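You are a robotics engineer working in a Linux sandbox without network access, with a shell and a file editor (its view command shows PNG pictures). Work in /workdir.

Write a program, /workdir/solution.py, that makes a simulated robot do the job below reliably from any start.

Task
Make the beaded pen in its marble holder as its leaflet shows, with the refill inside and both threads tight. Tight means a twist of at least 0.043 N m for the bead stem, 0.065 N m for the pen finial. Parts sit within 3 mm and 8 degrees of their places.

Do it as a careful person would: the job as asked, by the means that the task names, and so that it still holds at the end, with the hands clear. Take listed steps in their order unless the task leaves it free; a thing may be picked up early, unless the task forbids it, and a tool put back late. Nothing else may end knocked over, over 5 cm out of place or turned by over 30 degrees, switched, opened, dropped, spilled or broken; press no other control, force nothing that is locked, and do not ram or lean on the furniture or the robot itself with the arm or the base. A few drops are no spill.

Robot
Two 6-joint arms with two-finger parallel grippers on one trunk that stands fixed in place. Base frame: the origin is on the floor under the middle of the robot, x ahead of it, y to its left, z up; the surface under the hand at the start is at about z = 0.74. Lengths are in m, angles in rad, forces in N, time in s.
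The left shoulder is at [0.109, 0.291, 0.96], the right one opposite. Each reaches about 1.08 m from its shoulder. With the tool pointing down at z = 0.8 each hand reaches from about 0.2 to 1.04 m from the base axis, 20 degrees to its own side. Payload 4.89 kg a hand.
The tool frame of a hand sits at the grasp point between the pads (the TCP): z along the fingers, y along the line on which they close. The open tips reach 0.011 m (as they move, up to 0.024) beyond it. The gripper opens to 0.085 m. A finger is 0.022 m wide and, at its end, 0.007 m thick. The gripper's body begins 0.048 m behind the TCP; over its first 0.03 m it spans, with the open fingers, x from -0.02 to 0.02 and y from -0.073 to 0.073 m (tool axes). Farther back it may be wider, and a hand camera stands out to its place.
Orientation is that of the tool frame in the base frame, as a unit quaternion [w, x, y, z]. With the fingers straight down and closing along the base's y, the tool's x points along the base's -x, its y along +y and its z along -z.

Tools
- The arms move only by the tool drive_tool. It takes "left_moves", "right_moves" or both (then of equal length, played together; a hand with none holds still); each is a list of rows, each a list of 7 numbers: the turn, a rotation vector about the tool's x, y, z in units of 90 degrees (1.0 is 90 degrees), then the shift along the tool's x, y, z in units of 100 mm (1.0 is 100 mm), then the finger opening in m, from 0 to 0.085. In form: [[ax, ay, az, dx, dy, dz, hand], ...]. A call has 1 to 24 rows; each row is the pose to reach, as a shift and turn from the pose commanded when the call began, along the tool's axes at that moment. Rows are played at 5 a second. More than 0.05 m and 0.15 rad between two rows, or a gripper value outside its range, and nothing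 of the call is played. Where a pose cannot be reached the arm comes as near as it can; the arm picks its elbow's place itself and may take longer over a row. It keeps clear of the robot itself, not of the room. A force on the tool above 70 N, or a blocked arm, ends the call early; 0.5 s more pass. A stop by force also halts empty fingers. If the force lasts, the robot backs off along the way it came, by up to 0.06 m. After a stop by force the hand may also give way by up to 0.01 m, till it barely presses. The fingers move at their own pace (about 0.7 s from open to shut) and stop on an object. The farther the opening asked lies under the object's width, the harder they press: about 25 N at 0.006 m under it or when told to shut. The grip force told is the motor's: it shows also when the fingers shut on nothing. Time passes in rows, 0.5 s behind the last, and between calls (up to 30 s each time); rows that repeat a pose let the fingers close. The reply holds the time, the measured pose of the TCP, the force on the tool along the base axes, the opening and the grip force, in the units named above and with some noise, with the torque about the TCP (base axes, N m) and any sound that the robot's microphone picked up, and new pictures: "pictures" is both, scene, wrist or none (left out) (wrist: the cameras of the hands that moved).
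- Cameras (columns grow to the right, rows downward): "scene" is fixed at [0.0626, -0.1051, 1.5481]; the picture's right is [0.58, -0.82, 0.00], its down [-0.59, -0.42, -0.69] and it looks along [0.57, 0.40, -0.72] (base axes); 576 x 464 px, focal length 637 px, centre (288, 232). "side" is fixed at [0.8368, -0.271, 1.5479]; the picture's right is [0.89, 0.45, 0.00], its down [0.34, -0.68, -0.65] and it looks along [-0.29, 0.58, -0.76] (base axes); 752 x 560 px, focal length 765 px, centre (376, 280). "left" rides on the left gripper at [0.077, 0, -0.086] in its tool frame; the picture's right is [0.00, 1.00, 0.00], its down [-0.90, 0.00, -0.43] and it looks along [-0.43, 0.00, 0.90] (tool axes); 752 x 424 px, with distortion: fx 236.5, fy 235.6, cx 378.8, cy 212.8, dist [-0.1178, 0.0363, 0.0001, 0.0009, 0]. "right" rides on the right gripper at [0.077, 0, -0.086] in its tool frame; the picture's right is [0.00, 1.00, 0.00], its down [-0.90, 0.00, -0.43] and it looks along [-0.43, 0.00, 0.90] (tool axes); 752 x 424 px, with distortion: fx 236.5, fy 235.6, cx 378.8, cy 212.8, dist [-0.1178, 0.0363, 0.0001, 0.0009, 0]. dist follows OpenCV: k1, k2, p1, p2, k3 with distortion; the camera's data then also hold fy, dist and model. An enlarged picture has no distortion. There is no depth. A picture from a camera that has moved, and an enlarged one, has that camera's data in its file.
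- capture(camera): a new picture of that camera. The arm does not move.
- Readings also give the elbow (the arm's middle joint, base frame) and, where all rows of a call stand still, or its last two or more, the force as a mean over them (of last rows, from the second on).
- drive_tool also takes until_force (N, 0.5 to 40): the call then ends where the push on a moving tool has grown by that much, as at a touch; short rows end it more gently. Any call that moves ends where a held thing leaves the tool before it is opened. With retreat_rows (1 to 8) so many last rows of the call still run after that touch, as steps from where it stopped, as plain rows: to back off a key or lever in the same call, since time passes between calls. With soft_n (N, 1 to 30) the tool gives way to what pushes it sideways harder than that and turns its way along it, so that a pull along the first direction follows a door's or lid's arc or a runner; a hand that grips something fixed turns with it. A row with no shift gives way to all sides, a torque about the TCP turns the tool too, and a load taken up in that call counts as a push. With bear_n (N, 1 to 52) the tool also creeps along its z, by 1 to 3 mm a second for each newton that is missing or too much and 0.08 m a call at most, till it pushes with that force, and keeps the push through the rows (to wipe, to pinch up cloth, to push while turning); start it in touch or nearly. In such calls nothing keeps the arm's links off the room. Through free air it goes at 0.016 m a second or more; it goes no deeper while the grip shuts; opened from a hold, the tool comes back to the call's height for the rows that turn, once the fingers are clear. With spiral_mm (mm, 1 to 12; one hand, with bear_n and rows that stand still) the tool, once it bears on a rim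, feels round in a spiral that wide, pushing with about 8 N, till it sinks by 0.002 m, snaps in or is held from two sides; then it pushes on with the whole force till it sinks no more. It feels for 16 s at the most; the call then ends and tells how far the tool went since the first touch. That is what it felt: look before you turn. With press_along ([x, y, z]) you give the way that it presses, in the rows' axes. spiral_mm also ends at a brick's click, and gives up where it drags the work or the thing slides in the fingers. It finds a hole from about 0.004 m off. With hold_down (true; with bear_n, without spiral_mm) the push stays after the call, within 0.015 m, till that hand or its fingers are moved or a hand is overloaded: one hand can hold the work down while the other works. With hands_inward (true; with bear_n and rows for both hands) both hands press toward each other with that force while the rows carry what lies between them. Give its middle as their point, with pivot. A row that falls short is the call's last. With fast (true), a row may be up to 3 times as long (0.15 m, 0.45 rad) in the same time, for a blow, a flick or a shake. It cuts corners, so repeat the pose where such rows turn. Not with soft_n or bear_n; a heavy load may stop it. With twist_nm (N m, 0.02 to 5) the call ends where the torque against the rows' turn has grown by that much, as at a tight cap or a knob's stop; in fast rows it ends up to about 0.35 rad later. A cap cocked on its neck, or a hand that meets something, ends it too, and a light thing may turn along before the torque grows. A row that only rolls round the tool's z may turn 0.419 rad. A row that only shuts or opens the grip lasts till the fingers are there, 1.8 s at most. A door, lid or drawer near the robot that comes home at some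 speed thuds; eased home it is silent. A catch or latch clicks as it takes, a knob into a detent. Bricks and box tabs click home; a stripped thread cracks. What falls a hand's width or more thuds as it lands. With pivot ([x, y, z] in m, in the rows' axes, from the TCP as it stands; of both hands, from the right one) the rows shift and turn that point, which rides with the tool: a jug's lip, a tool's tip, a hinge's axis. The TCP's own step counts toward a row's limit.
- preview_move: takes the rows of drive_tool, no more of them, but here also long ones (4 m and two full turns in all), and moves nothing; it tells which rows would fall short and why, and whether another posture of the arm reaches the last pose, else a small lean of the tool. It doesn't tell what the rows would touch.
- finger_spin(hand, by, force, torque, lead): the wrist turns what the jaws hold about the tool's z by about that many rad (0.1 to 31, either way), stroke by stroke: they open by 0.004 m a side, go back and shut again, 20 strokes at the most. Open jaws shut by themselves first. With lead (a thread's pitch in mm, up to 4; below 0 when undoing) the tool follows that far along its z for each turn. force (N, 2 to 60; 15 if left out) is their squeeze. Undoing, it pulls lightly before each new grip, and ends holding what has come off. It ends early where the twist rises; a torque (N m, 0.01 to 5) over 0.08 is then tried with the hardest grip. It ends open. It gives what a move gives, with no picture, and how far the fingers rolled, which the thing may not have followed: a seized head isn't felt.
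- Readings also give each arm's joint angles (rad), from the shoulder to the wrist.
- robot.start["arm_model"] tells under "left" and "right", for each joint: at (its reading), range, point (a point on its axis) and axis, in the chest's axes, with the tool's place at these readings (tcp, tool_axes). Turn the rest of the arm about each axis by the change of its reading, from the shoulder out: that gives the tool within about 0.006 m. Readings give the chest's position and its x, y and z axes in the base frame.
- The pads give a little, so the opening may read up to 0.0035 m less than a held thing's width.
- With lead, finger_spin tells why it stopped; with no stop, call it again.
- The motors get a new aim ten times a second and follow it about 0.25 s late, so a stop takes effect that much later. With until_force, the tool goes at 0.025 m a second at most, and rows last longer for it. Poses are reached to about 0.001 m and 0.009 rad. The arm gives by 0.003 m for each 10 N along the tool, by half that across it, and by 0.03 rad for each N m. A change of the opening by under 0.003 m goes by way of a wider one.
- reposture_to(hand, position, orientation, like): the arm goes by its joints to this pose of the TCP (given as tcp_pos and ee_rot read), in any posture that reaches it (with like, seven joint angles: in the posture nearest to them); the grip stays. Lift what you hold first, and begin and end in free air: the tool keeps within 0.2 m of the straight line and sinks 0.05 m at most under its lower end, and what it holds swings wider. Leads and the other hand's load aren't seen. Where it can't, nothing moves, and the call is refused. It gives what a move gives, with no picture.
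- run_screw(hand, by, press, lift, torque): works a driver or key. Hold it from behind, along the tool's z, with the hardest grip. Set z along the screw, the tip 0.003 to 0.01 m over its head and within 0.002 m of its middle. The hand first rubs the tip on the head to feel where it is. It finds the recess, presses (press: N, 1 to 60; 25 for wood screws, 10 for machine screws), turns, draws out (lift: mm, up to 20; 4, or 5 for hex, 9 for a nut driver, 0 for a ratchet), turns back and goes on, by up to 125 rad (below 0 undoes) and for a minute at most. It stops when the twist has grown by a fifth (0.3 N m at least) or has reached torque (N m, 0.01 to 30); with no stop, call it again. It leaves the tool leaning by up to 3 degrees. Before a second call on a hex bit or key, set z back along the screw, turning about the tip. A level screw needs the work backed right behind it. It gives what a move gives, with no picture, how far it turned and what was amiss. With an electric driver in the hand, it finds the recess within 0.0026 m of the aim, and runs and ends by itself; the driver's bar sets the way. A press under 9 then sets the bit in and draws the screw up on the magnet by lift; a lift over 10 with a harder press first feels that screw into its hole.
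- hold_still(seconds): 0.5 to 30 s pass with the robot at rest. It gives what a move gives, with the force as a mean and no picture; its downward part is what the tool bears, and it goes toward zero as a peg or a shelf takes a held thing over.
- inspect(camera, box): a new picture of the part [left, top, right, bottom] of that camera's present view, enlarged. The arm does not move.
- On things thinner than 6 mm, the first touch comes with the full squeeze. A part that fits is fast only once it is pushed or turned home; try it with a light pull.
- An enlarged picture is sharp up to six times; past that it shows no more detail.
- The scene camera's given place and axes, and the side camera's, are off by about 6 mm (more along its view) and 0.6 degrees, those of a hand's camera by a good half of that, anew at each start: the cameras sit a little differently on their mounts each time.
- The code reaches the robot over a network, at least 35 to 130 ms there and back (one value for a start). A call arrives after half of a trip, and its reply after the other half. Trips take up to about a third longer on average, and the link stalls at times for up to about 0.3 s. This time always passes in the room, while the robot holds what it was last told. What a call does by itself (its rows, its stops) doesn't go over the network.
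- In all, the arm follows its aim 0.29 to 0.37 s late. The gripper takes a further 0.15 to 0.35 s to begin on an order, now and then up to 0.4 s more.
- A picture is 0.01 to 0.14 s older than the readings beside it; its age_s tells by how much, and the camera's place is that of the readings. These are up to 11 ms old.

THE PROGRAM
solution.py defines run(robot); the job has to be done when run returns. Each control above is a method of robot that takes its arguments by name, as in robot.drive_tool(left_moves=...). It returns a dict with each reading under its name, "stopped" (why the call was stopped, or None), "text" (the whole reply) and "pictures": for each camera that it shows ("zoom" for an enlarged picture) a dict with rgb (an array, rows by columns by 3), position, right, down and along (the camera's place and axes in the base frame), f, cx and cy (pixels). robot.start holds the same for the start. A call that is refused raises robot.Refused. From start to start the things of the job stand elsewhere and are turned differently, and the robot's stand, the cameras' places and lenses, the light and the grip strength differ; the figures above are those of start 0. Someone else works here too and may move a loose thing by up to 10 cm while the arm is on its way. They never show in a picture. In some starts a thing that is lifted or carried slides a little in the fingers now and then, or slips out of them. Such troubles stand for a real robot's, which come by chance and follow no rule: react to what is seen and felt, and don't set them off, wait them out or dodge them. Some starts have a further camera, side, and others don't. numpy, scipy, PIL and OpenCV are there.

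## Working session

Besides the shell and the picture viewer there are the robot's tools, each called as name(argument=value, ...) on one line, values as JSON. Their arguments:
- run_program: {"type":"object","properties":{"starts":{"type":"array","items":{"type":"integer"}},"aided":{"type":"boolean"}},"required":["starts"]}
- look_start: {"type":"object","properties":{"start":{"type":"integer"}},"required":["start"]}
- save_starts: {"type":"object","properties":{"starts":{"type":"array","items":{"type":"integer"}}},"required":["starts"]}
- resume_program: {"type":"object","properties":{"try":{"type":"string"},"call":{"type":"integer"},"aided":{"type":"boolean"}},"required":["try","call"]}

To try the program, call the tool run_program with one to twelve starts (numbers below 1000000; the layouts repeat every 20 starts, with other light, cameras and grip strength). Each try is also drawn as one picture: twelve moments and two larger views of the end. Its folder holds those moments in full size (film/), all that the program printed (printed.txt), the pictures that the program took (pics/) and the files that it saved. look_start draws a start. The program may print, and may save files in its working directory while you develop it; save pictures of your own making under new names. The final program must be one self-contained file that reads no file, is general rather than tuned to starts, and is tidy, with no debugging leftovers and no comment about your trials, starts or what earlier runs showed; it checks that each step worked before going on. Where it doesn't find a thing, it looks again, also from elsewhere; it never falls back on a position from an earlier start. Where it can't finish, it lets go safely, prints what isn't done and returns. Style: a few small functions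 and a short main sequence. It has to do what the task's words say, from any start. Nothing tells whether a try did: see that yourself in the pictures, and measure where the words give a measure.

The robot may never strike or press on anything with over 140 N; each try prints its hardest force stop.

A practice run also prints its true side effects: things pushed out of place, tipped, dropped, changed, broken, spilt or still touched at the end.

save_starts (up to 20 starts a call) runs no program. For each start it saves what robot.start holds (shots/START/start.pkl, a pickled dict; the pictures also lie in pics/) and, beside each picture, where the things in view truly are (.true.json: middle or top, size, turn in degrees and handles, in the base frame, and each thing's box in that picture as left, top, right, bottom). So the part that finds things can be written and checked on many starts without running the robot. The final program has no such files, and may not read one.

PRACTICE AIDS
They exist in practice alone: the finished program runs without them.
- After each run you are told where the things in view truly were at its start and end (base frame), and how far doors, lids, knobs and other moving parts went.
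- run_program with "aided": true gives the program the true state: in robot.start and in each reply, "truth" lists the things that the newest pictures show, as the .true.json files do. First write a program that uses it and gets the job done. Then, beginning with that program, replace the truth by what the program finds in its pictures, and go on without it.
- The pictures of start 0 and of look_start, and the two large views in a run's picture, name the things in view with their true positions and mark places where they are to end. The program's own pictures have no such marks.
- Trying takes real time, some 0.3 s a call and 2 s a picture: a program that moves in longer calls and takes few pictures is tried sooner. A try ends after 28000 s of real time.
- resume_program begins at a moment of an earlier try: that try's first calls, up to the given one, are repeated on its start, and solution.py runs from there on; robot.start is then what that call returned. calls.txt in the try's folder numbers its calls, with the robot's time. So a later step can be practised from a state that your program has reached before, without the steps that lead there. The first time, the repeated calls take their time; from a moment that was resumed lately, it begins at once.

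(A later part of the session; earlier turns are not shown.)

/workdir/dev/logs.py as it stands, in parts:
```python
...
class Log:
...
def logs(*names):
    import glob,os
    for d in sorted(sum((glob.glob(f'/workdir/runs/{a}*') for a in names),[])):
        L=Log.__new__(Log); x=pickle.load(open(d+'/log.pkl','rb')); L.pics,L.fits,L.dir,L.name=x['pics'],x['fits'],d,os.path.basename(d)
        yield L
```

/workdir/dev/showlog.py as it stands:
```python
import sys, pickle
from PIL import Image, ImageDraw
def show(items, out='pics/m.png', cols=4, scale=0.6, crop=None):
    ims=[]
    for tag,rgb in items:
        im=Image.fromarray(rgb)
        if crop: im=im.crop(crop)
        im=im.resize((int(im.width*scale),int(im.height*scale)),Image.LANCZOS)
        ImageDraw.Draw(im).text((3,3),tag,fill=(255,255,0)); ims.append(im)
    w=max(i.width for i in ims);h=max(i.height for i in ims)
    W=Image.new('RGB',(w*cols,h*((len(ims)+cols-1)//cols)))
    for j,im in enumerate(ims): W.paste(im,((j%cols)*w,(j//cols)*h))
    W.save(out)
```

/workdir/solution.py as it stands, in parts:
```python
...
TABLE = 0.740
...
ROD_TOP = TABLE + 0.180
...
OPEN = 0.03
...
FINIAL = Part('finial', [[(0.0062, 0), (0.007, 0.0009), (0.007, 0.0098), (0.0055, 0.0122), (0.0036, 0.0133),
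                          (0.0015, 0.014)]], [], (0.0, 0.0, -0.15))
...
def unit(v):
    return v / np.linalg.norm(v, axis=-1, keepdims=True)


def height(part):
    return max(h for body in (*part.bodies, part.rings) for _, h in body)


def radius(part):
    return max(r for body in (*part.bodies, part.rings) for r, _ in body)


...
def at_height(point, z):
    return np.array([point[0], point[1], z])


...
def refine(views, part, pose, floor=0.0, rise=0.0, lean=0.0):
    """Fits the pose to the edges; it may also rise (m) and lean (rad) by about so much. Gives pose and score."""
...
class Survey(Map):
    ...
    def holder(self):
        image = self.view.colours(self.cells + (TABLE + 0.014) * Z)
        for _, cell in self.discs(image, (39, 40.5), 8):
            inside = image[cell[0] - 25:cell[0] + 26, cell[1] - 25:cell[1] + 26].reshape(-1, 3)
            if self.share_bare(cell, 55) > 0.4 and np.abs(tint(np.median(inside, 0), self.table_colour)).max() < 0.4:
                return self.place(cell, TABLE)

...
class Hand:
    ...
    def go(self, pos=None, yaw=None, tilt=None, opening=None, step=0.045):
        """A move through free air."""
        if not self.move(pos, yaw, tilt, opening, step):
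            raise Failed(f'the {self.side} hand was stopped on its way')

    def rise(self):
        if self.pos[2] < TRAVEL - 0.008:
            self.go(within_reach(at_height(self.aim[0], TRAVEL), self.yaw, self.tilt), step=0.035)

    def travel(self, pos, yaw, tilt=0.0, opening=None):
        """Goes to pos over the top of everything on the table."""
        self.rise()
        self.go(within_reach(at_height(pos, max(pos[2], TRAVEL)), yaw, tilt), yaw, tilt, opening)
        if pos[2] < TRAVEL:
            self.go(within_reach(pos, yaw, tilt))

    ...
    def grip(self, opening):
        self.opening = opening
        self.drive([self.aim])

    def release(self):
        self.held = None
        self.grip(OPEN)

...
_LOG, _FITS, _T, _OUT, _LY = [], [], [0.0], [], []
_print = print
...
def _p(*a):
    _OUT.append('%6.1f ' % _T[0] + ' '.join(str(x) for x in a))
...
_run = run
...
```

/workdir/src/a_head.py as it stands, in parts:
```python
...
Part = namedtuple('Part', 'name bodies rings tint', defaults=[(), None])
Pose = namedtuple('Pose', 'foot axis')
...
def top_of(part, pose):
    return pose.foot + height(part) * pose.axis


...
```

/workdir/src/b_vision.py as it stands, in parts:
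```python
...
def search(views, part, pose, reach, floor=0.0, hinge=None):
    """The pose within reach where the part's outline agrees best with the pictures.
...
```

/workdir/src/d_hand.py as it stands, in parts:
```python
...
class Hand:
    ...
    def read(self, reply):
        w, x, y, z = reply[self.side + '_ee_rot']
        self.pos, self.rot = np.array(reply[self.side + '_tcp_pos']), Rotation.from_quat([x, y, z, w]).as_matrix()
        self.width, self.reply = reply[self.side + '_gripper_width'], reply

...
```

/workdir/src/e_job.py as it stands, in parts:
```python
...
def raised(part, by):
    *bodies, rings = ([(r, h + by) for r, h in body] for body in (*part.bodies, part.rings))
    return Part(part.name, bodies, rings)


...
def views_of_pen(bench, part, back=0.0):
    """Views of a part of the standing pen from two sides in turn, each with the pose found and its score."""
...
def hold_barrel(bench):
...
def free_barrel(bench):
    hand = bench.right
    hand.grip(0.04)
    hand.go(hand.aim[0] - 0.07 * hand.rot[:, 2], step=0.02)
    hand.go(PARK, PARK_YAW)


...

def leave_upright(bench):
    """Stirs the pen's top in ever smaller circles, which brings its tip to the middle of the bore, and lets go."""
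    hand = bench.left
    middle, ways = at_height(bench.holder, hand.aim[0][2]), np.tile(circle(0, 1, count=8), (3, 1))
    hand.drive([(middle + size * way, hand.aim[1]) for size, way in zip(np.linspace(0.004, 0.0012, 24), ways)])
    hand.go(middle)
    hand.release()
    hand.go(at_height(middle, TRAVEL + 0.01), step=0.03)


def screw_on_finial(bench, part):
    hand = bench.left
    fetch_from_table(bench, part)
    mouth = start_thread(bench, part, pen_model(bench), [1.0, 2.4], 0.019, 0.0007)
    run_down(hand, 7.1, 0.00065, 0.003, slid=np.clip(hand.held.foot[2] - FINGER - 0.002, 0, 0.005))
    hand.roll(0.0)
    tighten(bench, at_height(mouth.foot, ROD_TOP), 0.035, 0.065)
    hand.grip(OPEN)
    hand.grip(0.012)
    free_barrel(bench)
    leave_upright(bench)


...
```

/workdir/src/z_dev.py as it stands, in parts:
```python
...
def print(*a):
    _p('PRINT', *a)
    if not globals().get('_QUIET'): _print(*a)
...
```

```bash
cd /workdir && cat src/b_vision.py src/c_survey.py; cat dev/logs.py; cat start0/pics/*true* 2>/dev/null | head -80
```

```text
# ---------------------------------------------------------------- pictures

def slopes(rgb, blur):
    """Colour slopes along the columns and the rows, relative to the local brightness."""
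    soft = cv2.GaussianBlur(np.log(rgb.astype(np.float32) + 15), (0, 0), blur)
    return cv2.Sobel(soft, -1, 1, 0) * (blur / 8), cv2.Sobel(soft, -1, 0, 1) * (blur / 8)


def crossing(gx, gy, nx, ny):
    """How strongly the colour changes along the direction n, and not across it."""
    return np.maximum(np.linalg.norm(gx * nx + gy * ny, axis=-1) - np.linalg.norm(gx * ny - gy * nx, axis=-1), 0)


class View:
    """A picture of a hand's camera, with the camera's place corrected by the error of its mount."""

    def __init__(self, picture, hand_pos, hand_rot, mount):
        self.rgb, self.hand_pos, self.hand_rot = picture['rgb'], hand_pos, hand_rot
        self.focal = np.array([picture['f'], picture.get('fy', picture['f'])])
        self.centre = np.array([picture['cx'], picture['cy']]) - 0.5
        self.bend = picture.get('dist', [0, 0])[:2]
        self.given = Rotation.from_matrix([picture['right'], picture['down'], picture['along']]).as_matrix()
        self.slopes = {}
        self.remount(mount)

    def remount(self, mount):
        self.pos = self.hand_pos + mount[:3] @ self.given
        self.axes = turn(mount[3:]) @ self.given

    def project(self, points):
        local = (points - self.pos) @ self.axes.T
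        flat = local[..., :2] / np.maximum(local[..., 2:], 1e-3)
        r2 = (flat * flat).sum(-1, keepdims=True)
        return flat * (1 + self.bend[0] * r2 + self.bend[1] * r2 * r2) * self.focal + self.centre

    def shows(self, pixels):
        return ((pixels > 1) & (pixels < np.array(self.rgb.shape[1::-1]) - 2)).all(-1)

    def scale(self, point):
        """Pixels per metre at that point."""
        return self.focal[0] / ((point - self.pos) @ self.axes[2])

    def colours(self, points):
        pixels = self.project(points).astype(np.float32)
        return cv2.remap(self.rgb, pixels[..., 0], pixels[..., 1], cv2.INTER_LINEAR)

    def contrast(self, pixels, normals, blur=1.0):
        """Edge strength at rows of pixels, each row with its own normal."""
        if blur not in self.slopes:
            self.slopes[blur] = slopes(self.rgb, blur)
        pixels = pixels.astype(np.float32)
        gx, gy = (cv2.remap(g, pixels[..., 0], pixels[..., 1], cv2.INTER_LINEAR) for g in self.slopes[blur])
        return crossing(gx, gy, normals[:, None, :1], normals[:, None, 1:])


def circle(centre, size, axis=Z, count=48):
    u = unit(np.cross(axis, X if abs(axis[0]) < 0.8 else Y))
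    angles = np.linspace(0, 2 * np.pi, count, endpoint=False)[:, None]
    return centre + size * (np.cos(angles) * u + np.sin(angles) * np.cross(axis, u))


def silhouette(view, body, pose, count=96):
    surface = np.concatenate([circle(pose.foot + h * pose.axis, r, pose.axis, 72) for r, h in body])
    pixels = view.project(surface)
    hull = cv2.convexHull(pixels.astype(np.float32), returnPoints=False)[:, 0]
    hull = np.r_[hull, hull[0]]
    way = np.r_[0, np.cumsum(np.linalg.norm(np.diff(pixels[hull], axis=0), axis=1))]
    stops = np.linspace(0, way[-1], count, endpoint=False)
    return np.stack([np.interp(stops, way, coordinate) for coordinate in surface[hull].T], 1)


def outline(view, part, pose, floor=0.0):
    """Points on the part's visible edges above the floor height, and their normals in the picture."""
    loops = [silhouette(view, body, pose) for body in part.bodies]
    loops += [circle(pose.foot + h * pose.axis, r, pose.axis) for r, h in part.rings]
    pixels = [view.project(loop) for loop in loops]
    along = np.concatenate([unit(np.roll(p, -1, 0) - np.roll(p, 1, 0)) for p in pixels])
    points = np.concatenate(loops)
    keep = (points[:, 2] > floor) & view.shows(np.concatenate(pixels))
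    return points[keep], along[keep, ::-1] * [1, -1]


def agreement(view, points, normals, shifts=0.0, blur=1.0):
    """For each shift of the outline, the share of it that lies on edges of the picture."""
    if len(points) < 10:
        return np.zeros(1)
    contrast = view.contrast(view.project(points[:, None] + shifts), normals, blur)
    return (contrast / (contrast + 0.015)).mean(0)


def nearest_edges(view, points, normals, reach):
    """The picture's edges within reach (pixels) of the outline, and a weight for each."""
    steps = np.linspace(-reach, reach, 25)
    pixels = view.project(points)
    contrast = view.contrast(pixels[:, None] + steps[:, None] * normals[:, None], normals)
    best = (contrast * (1 - 0.4 * (steps / reach) ** 2)).argmax(1)
    strength = contrast[np.arange(len(best)), best] * (best > 0) * (best < len(steps) - 1)
    return pixels + steps[best, None] * normals, strength / (strength + 0.015)


def search(views, part, pose, reach, floor=0.0, hinge=None):
    """The pose within reach where the part's outline agrees best with the pictures.

    The part is shifted level or, given the height of a hinge, leant so that its top shifts.
    """
    top = top_of(part, pose)
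    steps = np.linspace(-reach, reach, 2 * min(int(reach * views[0].scale(top) / 2) + 1, 45) + 1)
    shifts = np.stack(np.meshgrid(steps, steps, [0]), -1).reshape(-1, 3)

    def share(z):
        return np.ones_like(z) if hinge is None else (z - hinge) / (top[2] - hinge)

    total = 0
    for view in views:
        points, normals = outline(view, part, pose, floor)
        total = total + agreement(view, points, normals, share(points[:, 2:, None]) * shifts, 1.5)
    foot = pose.foot + share(pose.foot[2]) * shifts[total.argmax()]
    return Pose(foot, unit(top + shifts[total.argmax()] - foot))


def refine(views, part, pose, floor=0.0, rise=0.0, lean=0.0):
    """Fits the pose to the edges; it may also rise (m) and lean (rad) by about so much. Gives pose and score."""
    give = np.array([0.003, 0.003, rise, lean, lean, lean])
    middle, change = middle_of(part, pose), np.zeros(6)

    def moved(points, change):
        return (points - middle) @ turn(change[3:] * give[3:]).T + middle + change[:3] * give[:3]

    def posed(change):
        return Pose(moved(pose.foot, change), turn(change[3:] * give[3:]) @ pose.axis)

    for reach in (3, 2):
        pairs = []
        for view in views:
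            points, normals = outline(view, part, posed(change), floor)
            if len(points):
                at_rest = (points - middle - change[:3] * give[:3]) @ turn(change[3:] * give[3:]) + middle
                pairs.append((view, at_rest, normals, *nearest_edges(view, points, normals, reach)))
        change = least_squares(lambda c: np.concatenate([c] + [
            ((view.project(moved(points, c)) - edges) * normals).sum(1) * weights
            for view, points, normals, edges, weights in pairs]), change, loss='soft_l1', f_scale=reach / 5).x
    pose = posed(change)
    return pose, np.mean([agreement(view, *outline(view, part, pose, floor))[0] for view in views])


def locate(views, part, pose, reach, floor=0.0, hinge=None, rise=0.0, lean=0.0):
    """Where the part is, near the given pose, and how well its outline agrees there (0 to 1)."""
    return refine(views, part, search(views, part, pose, reach, floor, hinge), floor, rise, lean)


# ---------------------------------------------------------------- the table from above

Sighting = namedtuple('Sighting', 'place tint merit')
Grip = namedtuple('Grip', 'yaw tilt offset', defaults=[0.0, 0.0])


def tint(colour, table_colour):
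    red, green, blue = np.log((np.asarray(colour, float) + 15) / (table_colour + 15.0))
    return np.array([red - green, blue - green, (red + green + blue) / 3])


def tint_gap(part, seen):
    return np.linalg.norm((seen - part.tint) * [1, 1, 0.6])


class Map:
    """A picture laid flat on the table, with how deep each cell lies within something that isn't bare table."""

    def __init__(self, view, middle, cell, count):
        self.view = view
        steps = np.arange(-count, count + 1) * cell
        self.cells = np.stack(np.broadcast_arrays(middle[0] + steps[:, None], middle[1] + steps, 0.0), -1)
        self.image = view.colours(self.cells + (TABLE + 0.007) * Z)
        seen = view.shows(view.project(self.cells + TABLE * Z))
        plain = seen & (np.sqrt(sum(g * g for g in slopes(self.image, 1.0)).sum(-1)) < 0.022)
        patches, _ = ndimage.label(ndimage.binary_opening(plain, np.ones((5, 5))))
        light = self.image.min(-1) > 0.75 * np.percentile(self.image[seen].min(-1), 80)
        self.bare = patches == np.bincount(patches[light & (patches > 0)], minlength=1).argmax()
        self.table_colour = np.median(self.image[self.bare], 0)
        self.depth = cell * np.where(seen, ndimage.distance_transform_edt(seen & ~self.bare), 10)

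    def things(self, depth, place, nearest, farthest):
        """The cells that lie at least so deep within something, between these distances from the place."""
        cells = self.cells[::2, ::2, :2][self.depth[::2, ::2] > depth]
        away = np.linalg.norm(cells - place[:2], axis=-1)
        return cells[(nearest < away) & (away < farthest)]


class Survey(Map):
    """The whole table at 1 mm a cell, from one picture from high up."""

    def __init__(self, view):
        super().__init__(view, view.pos, 0.001, 450)
        self.sightings = self.small_things()

    def place(self, cell, z):
        return self.cells[tuple(cell)] + z * Z

    def share_bare(self, cell, size):
        around = np.round(circle(np.r_[cell, 0], size)[:, :2]).astype(int).clip(0, len(self.bare) - 1)
        return self.bare[tuple(around.T)].mean()

    @staticmethod
    def discs(image, sizes, count):
        """The cells that look most like the middle of a disc of one of these radii (mm), with their scores."""
        gx, gy = slopes(image, 1.0)
        maps = np.zeros((len(sizes),) + image.shape[:2], np.float32)
        for angle in np.linspace(0, np.pi, 12, endpoint=False):
            nx, ny = float(np.cos(angle)), float(np.sin(angle))
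            contrast = crossing(gx, gy, nx, ny)
            contrast /= contrast + 0.02
            for total, size in zip(maps, sizes):
                for way in (size, -size):
                    shift = np.float32([[1, 0, way * nx], [0, 1, way * ny]])
                    total += cv2.warpAffine(contrast, shift, image.shape[1::-1])
        score = maps.max(0) / 24
        tops = np.argwhere((score == ndimage.maximum_filter(score, 15)) & (score > 0.25))
        return sorted(((score[tuple(cell)], cell) for cell in tops), key=lambda top: -top[0])[:count]

    def holder(self):
        image = self.view.colours(self.cells + (TABLE + 0.014) * Z)
        for _, cell in self.discs(image, (39, 40.5), 8):
            inside = image[cell[0] - 25:cell[0] + 26, cell[1] - 25:cell[1] + 26].reshape(-1, 3)
            if self.share_bare(cell, 55) > 0.4 and np.abs(tint(np.median(inside, 0), self.table_colour)).max() < 0.4:
                return self.place(cell, TABLE)

    def block(self):
        """The middle of the wooden block's top and the direction of its row of parts, away from the robot."""
        shades = np.log((self.view.colours(self.cells + BLOCK_TOP * Z) + 15.0) / (self.table_colour + 15.0))
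        red, green, blue = cv2.GaussianBlur(shades, (0, 0), 1.0).transpose(2, 0, 1)
        brown = ndimage.binary_closing((red - green > 0.15) & (green - blue > 0.05) & (green < -0.25), np.ones((5, 5)))
        patches, _ = ndimage.label(ndimage.binary_opening(brown, np.ones((7, 7))))
        for number in np.nonzero(np.bincount(patches.ravel())[1:] > 4000)[0] + 1:
            middle, sides, angle = cv2.minAreaRect(np.argwhere(patches == number).astype(np.float32))
            if 45 < min(sides) < 85 and 125 < max(sides) < 175:
                angle = np.radians(angle) + (np.pi / 2 if sides[1] > sides[0] else 0)
                row = np.array([np.cos(angle), np.sin(angle), 0])
                return self.place(np.round(middle).astype(int), BLOCK_TOP), row * np.sign(row[0] + 1e-9)

    def small_things(self):
        """Everything of a bead's size that lies on bare table."""
        found = []
        for score, cell in self.discs(self.image, (6, 7, 8, 9, 10), 200):
            share = self.share_bare(cell, 23)
            if score > 0.5 and share > 0.3:
                place = self.place(cell, TABLE)
                body = self.view.colours(circle(place + 0.008 * Z, 0.0045)[None])[0]
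                around = self.view.colours(circle(place, 0.019)[None])[0]
                found.append(Sighting(place, tint(np.median(body, 0), np.median(around, 0)), score + 0.6 * share))
        return found

    def likely(self, part, attempt):
        """The sightings that may be this part, the likeliest first; the later the attempt, the more."""
        def doubt(sighting):
            return 2 * tint_gap(part, sighting.tint) - sighting.merit

        count, limit = ((1, -0.35), (2, -0.35), (4, 0.3))[min(attempt, 2)]
        return [sighting for sighting in sorted(self.sightings, key=doubt)[:count] if doubt(sighting) < limit]

    def strike_off(self, sighting):
        self.sightings = [other for other in self.sightings if other is not sighting]

    def free_place(self, near, back):
        """A bare place near the given one, with bare table behind it in the direction back."""
        things, steps = self.things(0.003, near, 0, 0.5), np.linspace(-0.05, 0.05, 7)

        def merit(place):
            strip = place + np.array([[0], [0.05], [0.1]]) * back
            return min(cdist(strip[:, :2], things).min(), 0.06) - 0.1 * np.linalg.norm(place - near)

        return max((near + [dx, dy, 0] for dx in steps for dy in steps), key=merit)


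import sys,pickle,time; sys.path.insert(0,'/workdir/dev')
exec(''.join(open('/workdir/src/'+f).read() for f in sorted(__import__('os').listdir('/workdir/src')) if f.endswith('.py') and f[0]<'z'))
from showlog import show
np.set_printoptions(precision=2,suppress=True,linewidth=190)
class Log:
    def __init__(self,run):
        import glob
        self.dir=glob.glob(f'/workdir/runs/{run}*')[0]
        d=pickle.load(open(self.dir+'/log.pkl','rb')); self.pics,self.fits=d['pics'],d['fits']
    def view(self,n):
        l=self.pics[n]; p=dict(l['pic']); p['rgb']=cv2.imdecode(p['rgb'],1); v=View(p,l['pos'],l['rot'],l['mount']); v.truth=l['truth']; return v
    def refit(self,k,**kw):
        f=self.fits[k]; return locate([self.view(n) for n in f['views']],Part(*f['part']),Pose(*f['guess']),f['reach'],*f['a'],**{**f['k'],**kw})
    def drawn(self,k,pose=None,i=-1):
        f=self.fits[k]; v=self.view(f['views'][i])
        return ('%d %s %.2f'%(k,f['part'][0],f['score']),draw(v,Part(*f['part']),pose or Pose(*f['out']),f['a'][0] if f['a'] else 0))
def draw(v,part,pose,floor=0,img=None):
    img=v.rgb.copy() if img is None else img
    for p in v.project(outline(v,part,pose,floor)[0]): cv2.circle(img,tuple(np.round(p).astype(int).tolist()),1,(0,255,0),-1)
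    return img
def logs(*names):
    import glob,os
    for d in sorted(sum((glob.glob(f'/workdir/runs/{a}*') for a in names),[])):
        L=Log.__new__(Log); x=pickle.load(open(d+'/log.pkl','rb')); L.pics,L.fits,L.dir,L.name=x['pics'],x['fits'],d,os.path.basename(d)
        yield L
```

```bash
cd /workdir && ls shots | head -50 | tr '\n' ' '; ls shots/8 shots/8/pics; python3 - <<'E'
import json,glob
f=glob.glob('/workdir/shots/8/pics/*scene*true.json')[0]
d=json.load(open(f))
print(type(d)); 
for t in (d if isinstance(d,list) else d.get('things',d)): print(t)
E
grep -n "FIT" runs/023_start208/trace.txt | tail -5; cat runs/023_start208/printed.txt | head -20
```

```text
0 1 10 11 12 13 14 15 16 17 18 19 2 3 4 5 6 7 8 9 shots/8:
pics
start.pkl

shots/8/pics:
000_left.json
000_left.png
000_left.true.json
000_right.json
000_right.png
000_right.true.json
000_scene.json
000_scene.png
000_scene.true.json
000_side.json
000_side.png
000_side.true.json
<class 'dict'>
{'name': 'pen barrel', 'centre': [0.545, 0.374, 0.783], 'size': [0.012, 0.012, 0.078], 'yaw': -82.0, 'tilt': 0, 'foot_top_z': [0.744, 0.822], 'box': [170, 343, 183, 379]}
{'name': 'ink refill', 'centre': [0.501, 0.368, 0.777], 'size': [0.006, 0.006, 0.055], 'yaw': -82.0, 'tilt': 0, 'foot_top_z': [0.75, 0.805], 'box': [199, 370, 206, 392]}
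{'name': 'brass spacer bead', 'centre': [0.439, 0.102, 0.744], 'size': [0.012, 0.012, 0.008], 'yaw': -54.0, 'tilt': 0, 'foot_top_z': [0.74, 0.748], 'box': [366, 328, 375, 337]}
{'name': 'teal clay bead', 'centre': [0.655, 0.027, 0.745], 'size': [0.014, 0.014, 0.01], 'yaw': -51.0, 'tilt': 0, 'foot_top_z': [0.74, 0.75], 'box': [297, 253, 306, 261]}
{'name': 'pink clay bead', 'centre': [0.713, -0.035, 0.746], 'size': [0.016, 0.016, 0.012], 'yaw': -110.0, 'tilt': 0, 'foot_top_z': [0.74, 0.752], 'box': [297, 228, 306, 236]}
{'name': 'daisy clay bead', 'centre': [0.595, 0.16, 0.748], 'size': [0.018, 0.018, 0.016], 'yaw': 93.0, 'tilt': 0, 'foot_top_z': [0.74, 0.756], 'box': [264, 296, 277, 310]}
{'name': 'purple clay bead', 'centre': [0.528, 0.113, 0.746], 'size': [0.016, 0.016, 0.012], 'yaw': 74.0, 'tilt': 0, 'foot_top_z': [0.74, 0.752], 'box': [316, 304, 327, 315]}
{'name': 'white clay bead', 'centre': [0.489, 0.038, 0.745], 'size': [0.014, 0.014, 0.01], 'yaw': 157.0, 'tilt': 0, 'foot_top_z': [0.74, 0.75], 'box': [366, 295, 376, 304]}
{'name': 'brass spacer bead', 'centre': [0.424, 0.16, 0.744], 'size': [0.012, 0.012, 0.008], 'yaw': 41.0, 'tilt': 0, 'foot_top_z': [0.74, 0.748], 'box': [349, 351, 358, 361]}
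{'name': 'bead stem', 'centre': [0.456, 0.362, 0.818], 'size': [0.013, 0.013, 0.103], 'yaw': -82.0, 'tilt': 0, 'foot_top_z': [0.767, 0.87], 'box': [224, 345, 235, 409]}
{'name': 'pen finial', 'centre': [0.45, 0.028, 0.747], 'size': [0.014, 0.014, 0.014], 'yaw': 78.0, 'tilt': 0, 'foot_top_z': [0.74, 0.754], 'box': [390, 301, 399, 312]}
{'name': 'pen parts block', 'centre': [0.501, 0.368, 0.757], 'size': [0.056, 0.144, 0.034], 'yaw': -82.0, 'tilt': 0, 'foot_top_z': [0.74, 0.774], 'box': [148, 356, 262, 449]}
{'name': 'pendant box', 'centre': [0.585, -0.058, 0.749], 'size': [0.048, 0.075, 0.018], 'yaw': -86.0, 'tilt': 0, 'foot_top_z': [0.74, 0.758], 'box': [338, 235, 388, 269]}
{'name': 'earring box', 'centre': [0.475, -0.058, 0.749], 'size': [0.05, 0.05, 0.018], 'yaw': -86.0, 'tilt': 0, 'foot_top_z': [0.74, 0.758], 'box': [393, 260, 435, 293]}
{'name': 'pink mailer left inner wall', 'centre': [0.493, -0.143, 0.741], 'handles': [[0.493, -0.122, 0.741]], 'moves': 'turns', 'axis': [1.0, 0.0, 0.0], 'pivot': [0.493, -0.172, 0.741], 'now': -0.0, 'shut_open': [90.0, 0.0], 'box': [403, 240, 466, 273]}
{'name': 'pink mailer left wall top', 'centre': [0.493, -0.174, 0.741], 'moves': 'turns', 'axis': [1.0, 0.0, 0.0], 'pivot': [0.493, -0.176, 0.741], 'now': -0.0, 'shut_open': [90.0, 0.0], 'box': [420, 239, 467, 260]}
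338: 448.6 FIT 65 pic [67] finial score 0.65 moved [-1.1 -1.4  0. ] foot [449.7  30.  740. ] top [449.7  30.  754. ] lean 0.0
343: 459.1 FIT 66 pic [68] finial score 0.87 moved [ 0.9 -1.6  0. ] foot [450.6  28.4 740. ] top [450.6  28.4 754. ] lean 0.0
350: 467.9 FIT 67 pic [69] pen score 0.87 moved [-4.2 -6.1  0.1] foot [580.9 223.8 740.1] top [589.3 231.6 919.8] lean 3.6
358: 479.7 FIT 68 pic [70, 71] pen score 0.81 moved [-2.   1.6 -0. ] foot [583.2 231.6 740. ] top [586.2 232.9 920. ] lean 1.0
359: 479.7 FIT 69 pic [72] finial score 0.72 moved [0.1 0.1 0. ] foot [583.5 230.3 938.7] top [583.6 230.3 952.7] lean 0.3
The pen is made.
sim 591 s, real 1262 s, 73 pictures
```

```bash
cd /workdir && cat > dev/lean.py <<'E'
import sys,re,json,glob
sys.path.insert(0,'/workdir/dev')
from logs import *
for L in logs(*sys.argv[1:]):
    n=int(L.name.split('start')[1])%20
    th=None
    for f in glob.glob(f'/workdir/shots/{n}/pics/*true.json'):
        d=json.load(open(f)); d=d if isinstance(d,list) else d.get('things',d)
        for t in d:
            if 'holder' in t['name']: th=np.array(t['centre'][:2])
    pen=[f for f in L.fits if f['part'][0]=='pen']
    h=np.array(pen[-1]['guess'][0]); out=Pose(*pen[-1]['out']); top=top_of(Part(*pen[-1]['part']),out)
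    tr=open(L.dir+'/trace.txt').read().split('\n')
    i=max(k for k,l in enumerate(tr) if '<tighten' in l)
    P=[np.array(re.search(r'\[([^\]]*)\]',l).group(1).split(),float) for l in tr[i:] if 'drive l' in l]
    print(L.name,'holder est-true',(h[:2]-th)*1e3,'mouth-h',(top-h)[:2]*1e3,'mouth-tcp',top[:2]*1e3-P[1][:2],'tcp end-h',P[4][:2]-h[:2]*1e3, 'next', P[5][:2]-h[:2]*1e3)
E
python3 dev/lean.py 023
```

```text
Traceback (most recent call last):
  File "/workdir/dev/lean.py", line 16, in <module>
    print(L.name,'holder est-true',(h[:2]-th)*1e3,'mouth-h',(top-h)[:2]*1e3,'mouth-tcp',top[:2]*1e3-P[1][:2],'tcp end-h',P[4][:2]-h[:2]*1e3, 'next', P[5][:2]-h[:2]*1e3)
                                    ~~~~~^~~
TypeError: unsupported operand type(s) for -: 'float' and 'NoneType'
```

```bash
cd /workdir && python3 - <<'E'
import json,glob
for f in sorted(glob.glob('/workdir/shots/0/pics/*true.json')):
    d=json.load(open(f)); print(f, list(d.keys()))
    for k,v in d.items():
        if isinstance(v,list): print(k,[t['name'] for t in v if isinstance(t,dict)][:60])
E
```

```text
/workdir/shots/0/pics/000_left.true.json ['time_s', 'things']
things ['pen barrel', 'ink refill', 'brass spacer bead', 'teal clay bead', 'pink clay bead', 'daisy clay bead', 'purple clay bead', 'white clay bead', 'brass spacer bead', 'bead stem', 'pen finial', 'earring box', 'pink mailer left inner wall', 'pendant box', 'pink mailer left wall top', 'pen parts block']
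/workdir/shots/0/pics/000_right.true.json ['time_s', 'things']
things ['pen barrel', 'ink refill', 'brass spacer bead', 'teal clay bead', 'pink clay bead', 'daisy clay bead', 'purple clay bead', 'white clay bead', 'brass spacer bead', 'bead stem', 'pen finial', 'earring box', 'pink mailer left inner wall', 'pendant box', 'pink mailer left wall top', 'pen parts block']
/workdir/shots/0/pics/000_scene.true.json ['time_s', 'things']
things ['pen barrel', 'ink refill', 'brass spacer bead', 'teal clay bead', 'pink clay bead', 'daisy clay bead', 'purple clay bead', 'white clay bead', 'brass spacer bead', 'bead stem', 'pen finial', 'earring box', 'pink mailer left inner wall', 'pendant box', 'pink mailer left wall top', 'pen parts block']
/workdir/shots/0/pics/000_side.true.json ['time_s', 'things']
things ['pen barrel', 'ink refill', 'brass spacer bead', 'teal clay bead', 'pink clay bead', 'daisy clay bead', 'purple clay bead', 'white clay bead', 'brass spacer bead', 'bead stem', 'pen finial', 'earring box', 'pink mailer left inner wall', 'pendant box', 'pink mailer left wall top', 'pen parts block']
```

```bash
cd /workdir && sed -i "s/'holder est-true',(h\[:2\]-th)\*1e3/'h',h[:2]*1e3/" dev/lean.py && python3 dev/lean.py 023; python3 - <<'E'
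import sys
sys.path.insert(0,'/workdir/dev')
from logs import *
L=Log('021_start27')
t=L.pics[-1]['truth']
for x in t[:4]: print(x)
E
```

```text
023_start200 h [635.05 229.89] mouth-h [1.67 2.21] mouth-tcp [-0.18  0.7 ] tcp end-h [ 0.15 -0.19] next [0.05 0.41]
023_start201 h [734.97 229.98] mouth-h [1.18 1.74] mouth-tcp [-1.05 -0.19] tcp end-h [-0.67 -0.28] next [ 0.13 -0.08]
023_start202 h [834.84 229.72] mouth-h [1.41 1.59] mouth-tcp [-0.25 -0.6 ] tcp end-h [0.66 0.28] next [-0.64  0.58]
023_start203 h [534.96 230.14] mouth-h [0.44 1.26] mouth-tcp [-0.2 -0.2] tcp end-h [0.14 0.26] next [0.14 0.26]
023_start204 h [635.15 229.92] mouth-h [1.43 0.27] mouth-tcp [-0.52  0.2 ] tcp end-h [ 0.05 -0.42] next [-0.95  1.38]
023_start205 h [735.1  280.14] mouth-h [3.25 3.72] mouth-tcp [-0.24  0.36] tcp end-h [-0.    0.16] next [-0.9  -0.44]
023_start206 h [685.04 229.96] mouth-h [-0.65  2.2 ] mouth-tcp [-0.81  0.16] tcp end-h [-0.54 -0.56] next [-0.24 -0.06]
023_start207 h [635.14 329.75] mouth-h [2.5  2.35] mouth-tcp [ 0.44 -0.4 ] tcp end-h [0.56 0.75] next [-0.74 -1.95]
023_start208 h [585.14 229.94] mouth-h [1.05 2.93] mouth-tcp [0.39 1.17] tcp end-h [-0.84  0.26] next [1.66 0.56]
023_start209 h [735.06 229.85] mouth-h [3.57 2.29] mouth-tcp [0.03 0.34] tcp end-h [0.34 0.55] next [-0.86  0.95]
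023_start210 h [534.94 230.08] mouth-h [1.56 2.27] mouth-tcp [-0.3   1.35] tcp end-h [-0.04  0.22] next [-0.54 -0.78]
023_start211 h [585.14 229.74] mouth-h [1.27 2.11] mouth-tcp [-0.89  0.86] tcp end-h [-0.14 -0.14] next [-0.04  0.96]
{'name': 'pen barrel', 'centre': [0.635, 0.33, 0.785], 'size': [0.012, 0.012, 0.078], 'yaw': -129.0, 'tilt': 1, 'foot_top_z': [0.746, 0.824]}
{'name': 'ink refill', 'centre': [0.636, 0.329, 0.786], 'size': [0.006, 0.006, 0.055], 'yaw': -143.0, 'tilt': 2, 'foot_top_z': [0.759, 0.814]}
{'name': 'brass spacer bead', 'centre': [0.637, 0.328, 0.908], 'size': [0.012, 0.012, 0.008], 'yaw': 72.0, 'tilt': 179, 'foot_top_z': [0.904, 0.912]}
{'name': 'teal clay bead', 'centre': [0.637, 0.329, 0.849], 'size': [0.014, 0.014, 0.01], 'yaw': 46.0, 'tilt': 1, 'foot_top_z': [0.844, 0.854]}
```

```bash
cd /workdir && cp -r src dev/src_023 && python3 - <<'E'
import re
s=open('src/e_job.py').read()
old=s[s.index('def leave_upright(bench):'):s.index('def screw_on_finial')]
new='''def lean_of_pen(bench):
    """How far the finished pen's top is off the holder's axis, as seen from two sides."""
    finial = raised(FINIAL, ROD_TOP - TABLE - height(FINIAL) / 2)
    views, poses, _ = zip(*views_of_pen(bench, finial))
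    pose, score = refine(views, finial, poses[0], rise=0.002)
    return at_height(top_of(finial, pose) - bench.holder, 0) * (score > 0.45)


def leave_upright(bench):
    """The pen has play in its holder. While it leans, a finger nudges its top just past the upright."""
    hand, middle = bench.left, at_height(bench.holder, ROD_TOP + 0.02)
    for _ in range(5):
        lean = lean_of_pen(bench)
        if np.linalg.norm(lean) < 0.0023:
            return
        hand.travel(middle + lean, (np.arctan2(lean[1], lean[0]) % np.pi) - np.pi / 2, opening=OPEN)
        hand.go(middle - (OPEN / 2 - radius(FINIAL) + 0.0012) * unit(lean), step=0.002)
        hand.go(middle, step=0.004)
    hand.rise()


'''
s=s.replace(old,new)
s=s.replace('''    hand.grip(OPEN)
    hand.grip(0.012)
    free_barrel(bench)
    leave_upright(bench)
''','''    hand.grip(OPEN)
    hand.rise()
    free_barrel(bench)
    leave_upright(bench)
''')
open('src/e_job.py','w').write(s)
E
cat > dev/x6.py <<'E'


_lean = lean_of_pen
_ROWS = []
def lean_of_pen(bench):
    r = _lean(bench)
    f = [t for t in _LOG[-1]['truth'] if t['name'] == 'pen finial']
    tr = (np.array(f[0]['centre'][:2]) - np.round(bench.holder[:2] / 0.005) * 0.005) * 1000 if f else None
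    _p('LEAN', r[:2] * 1000, 'truth', tr)
    _ROWS.append('%.1f,%.1f(%s)' % (*(r[:2] * 1000), '%.0f,%.0f' % tuple(tr) if f else '?'))
    return r
def _main(robot):
    _run(robot)
    bench = _B; hand = bench.left; rng = np.random.default_rng(int(bench.holder[0] * 1e6))
    _print('job', *_ROWS); _ROWS.clear()
    for k in range(4):
        if k % 2 == 0:
            hold_barrel(bench); free_barrel(bench)
        else:
            a = rng.uniform(0, 6.28); m = at_height(bench.holder, 0.94)
            hand.travel(m, 0.0); hand.grip(0.012)
            hand.go(m + 0.005 * np.array([np.cos(a), np.sin(a), 0])); hand.release(); hand.rise()
        leave_upright(bench)
        _print(k, *_ROWS); _ROWS.clear()
    robot.hold_still(seconds=30)
    lean_of_pen(bench); _print('later', *_ROWS)
E
cat build.sh; ./build.sh dev/x6.py; python3 -c "import ast;ast.parse(open('solution.py').read())"
```

```text
#!/bin/bash
# usage: build.sh [final | extra.py]
cd /workdir
if [ "$1" = final ]; then cat src/[a-y]_*.py > solution.py; else cat src/[a-y]_*.py $1 src/z_dev.py > solution.py; fi
python3 -c "import ast;ast.parse(open('solution.py').read())" && wc -l solution.py
1170 solution.py
```

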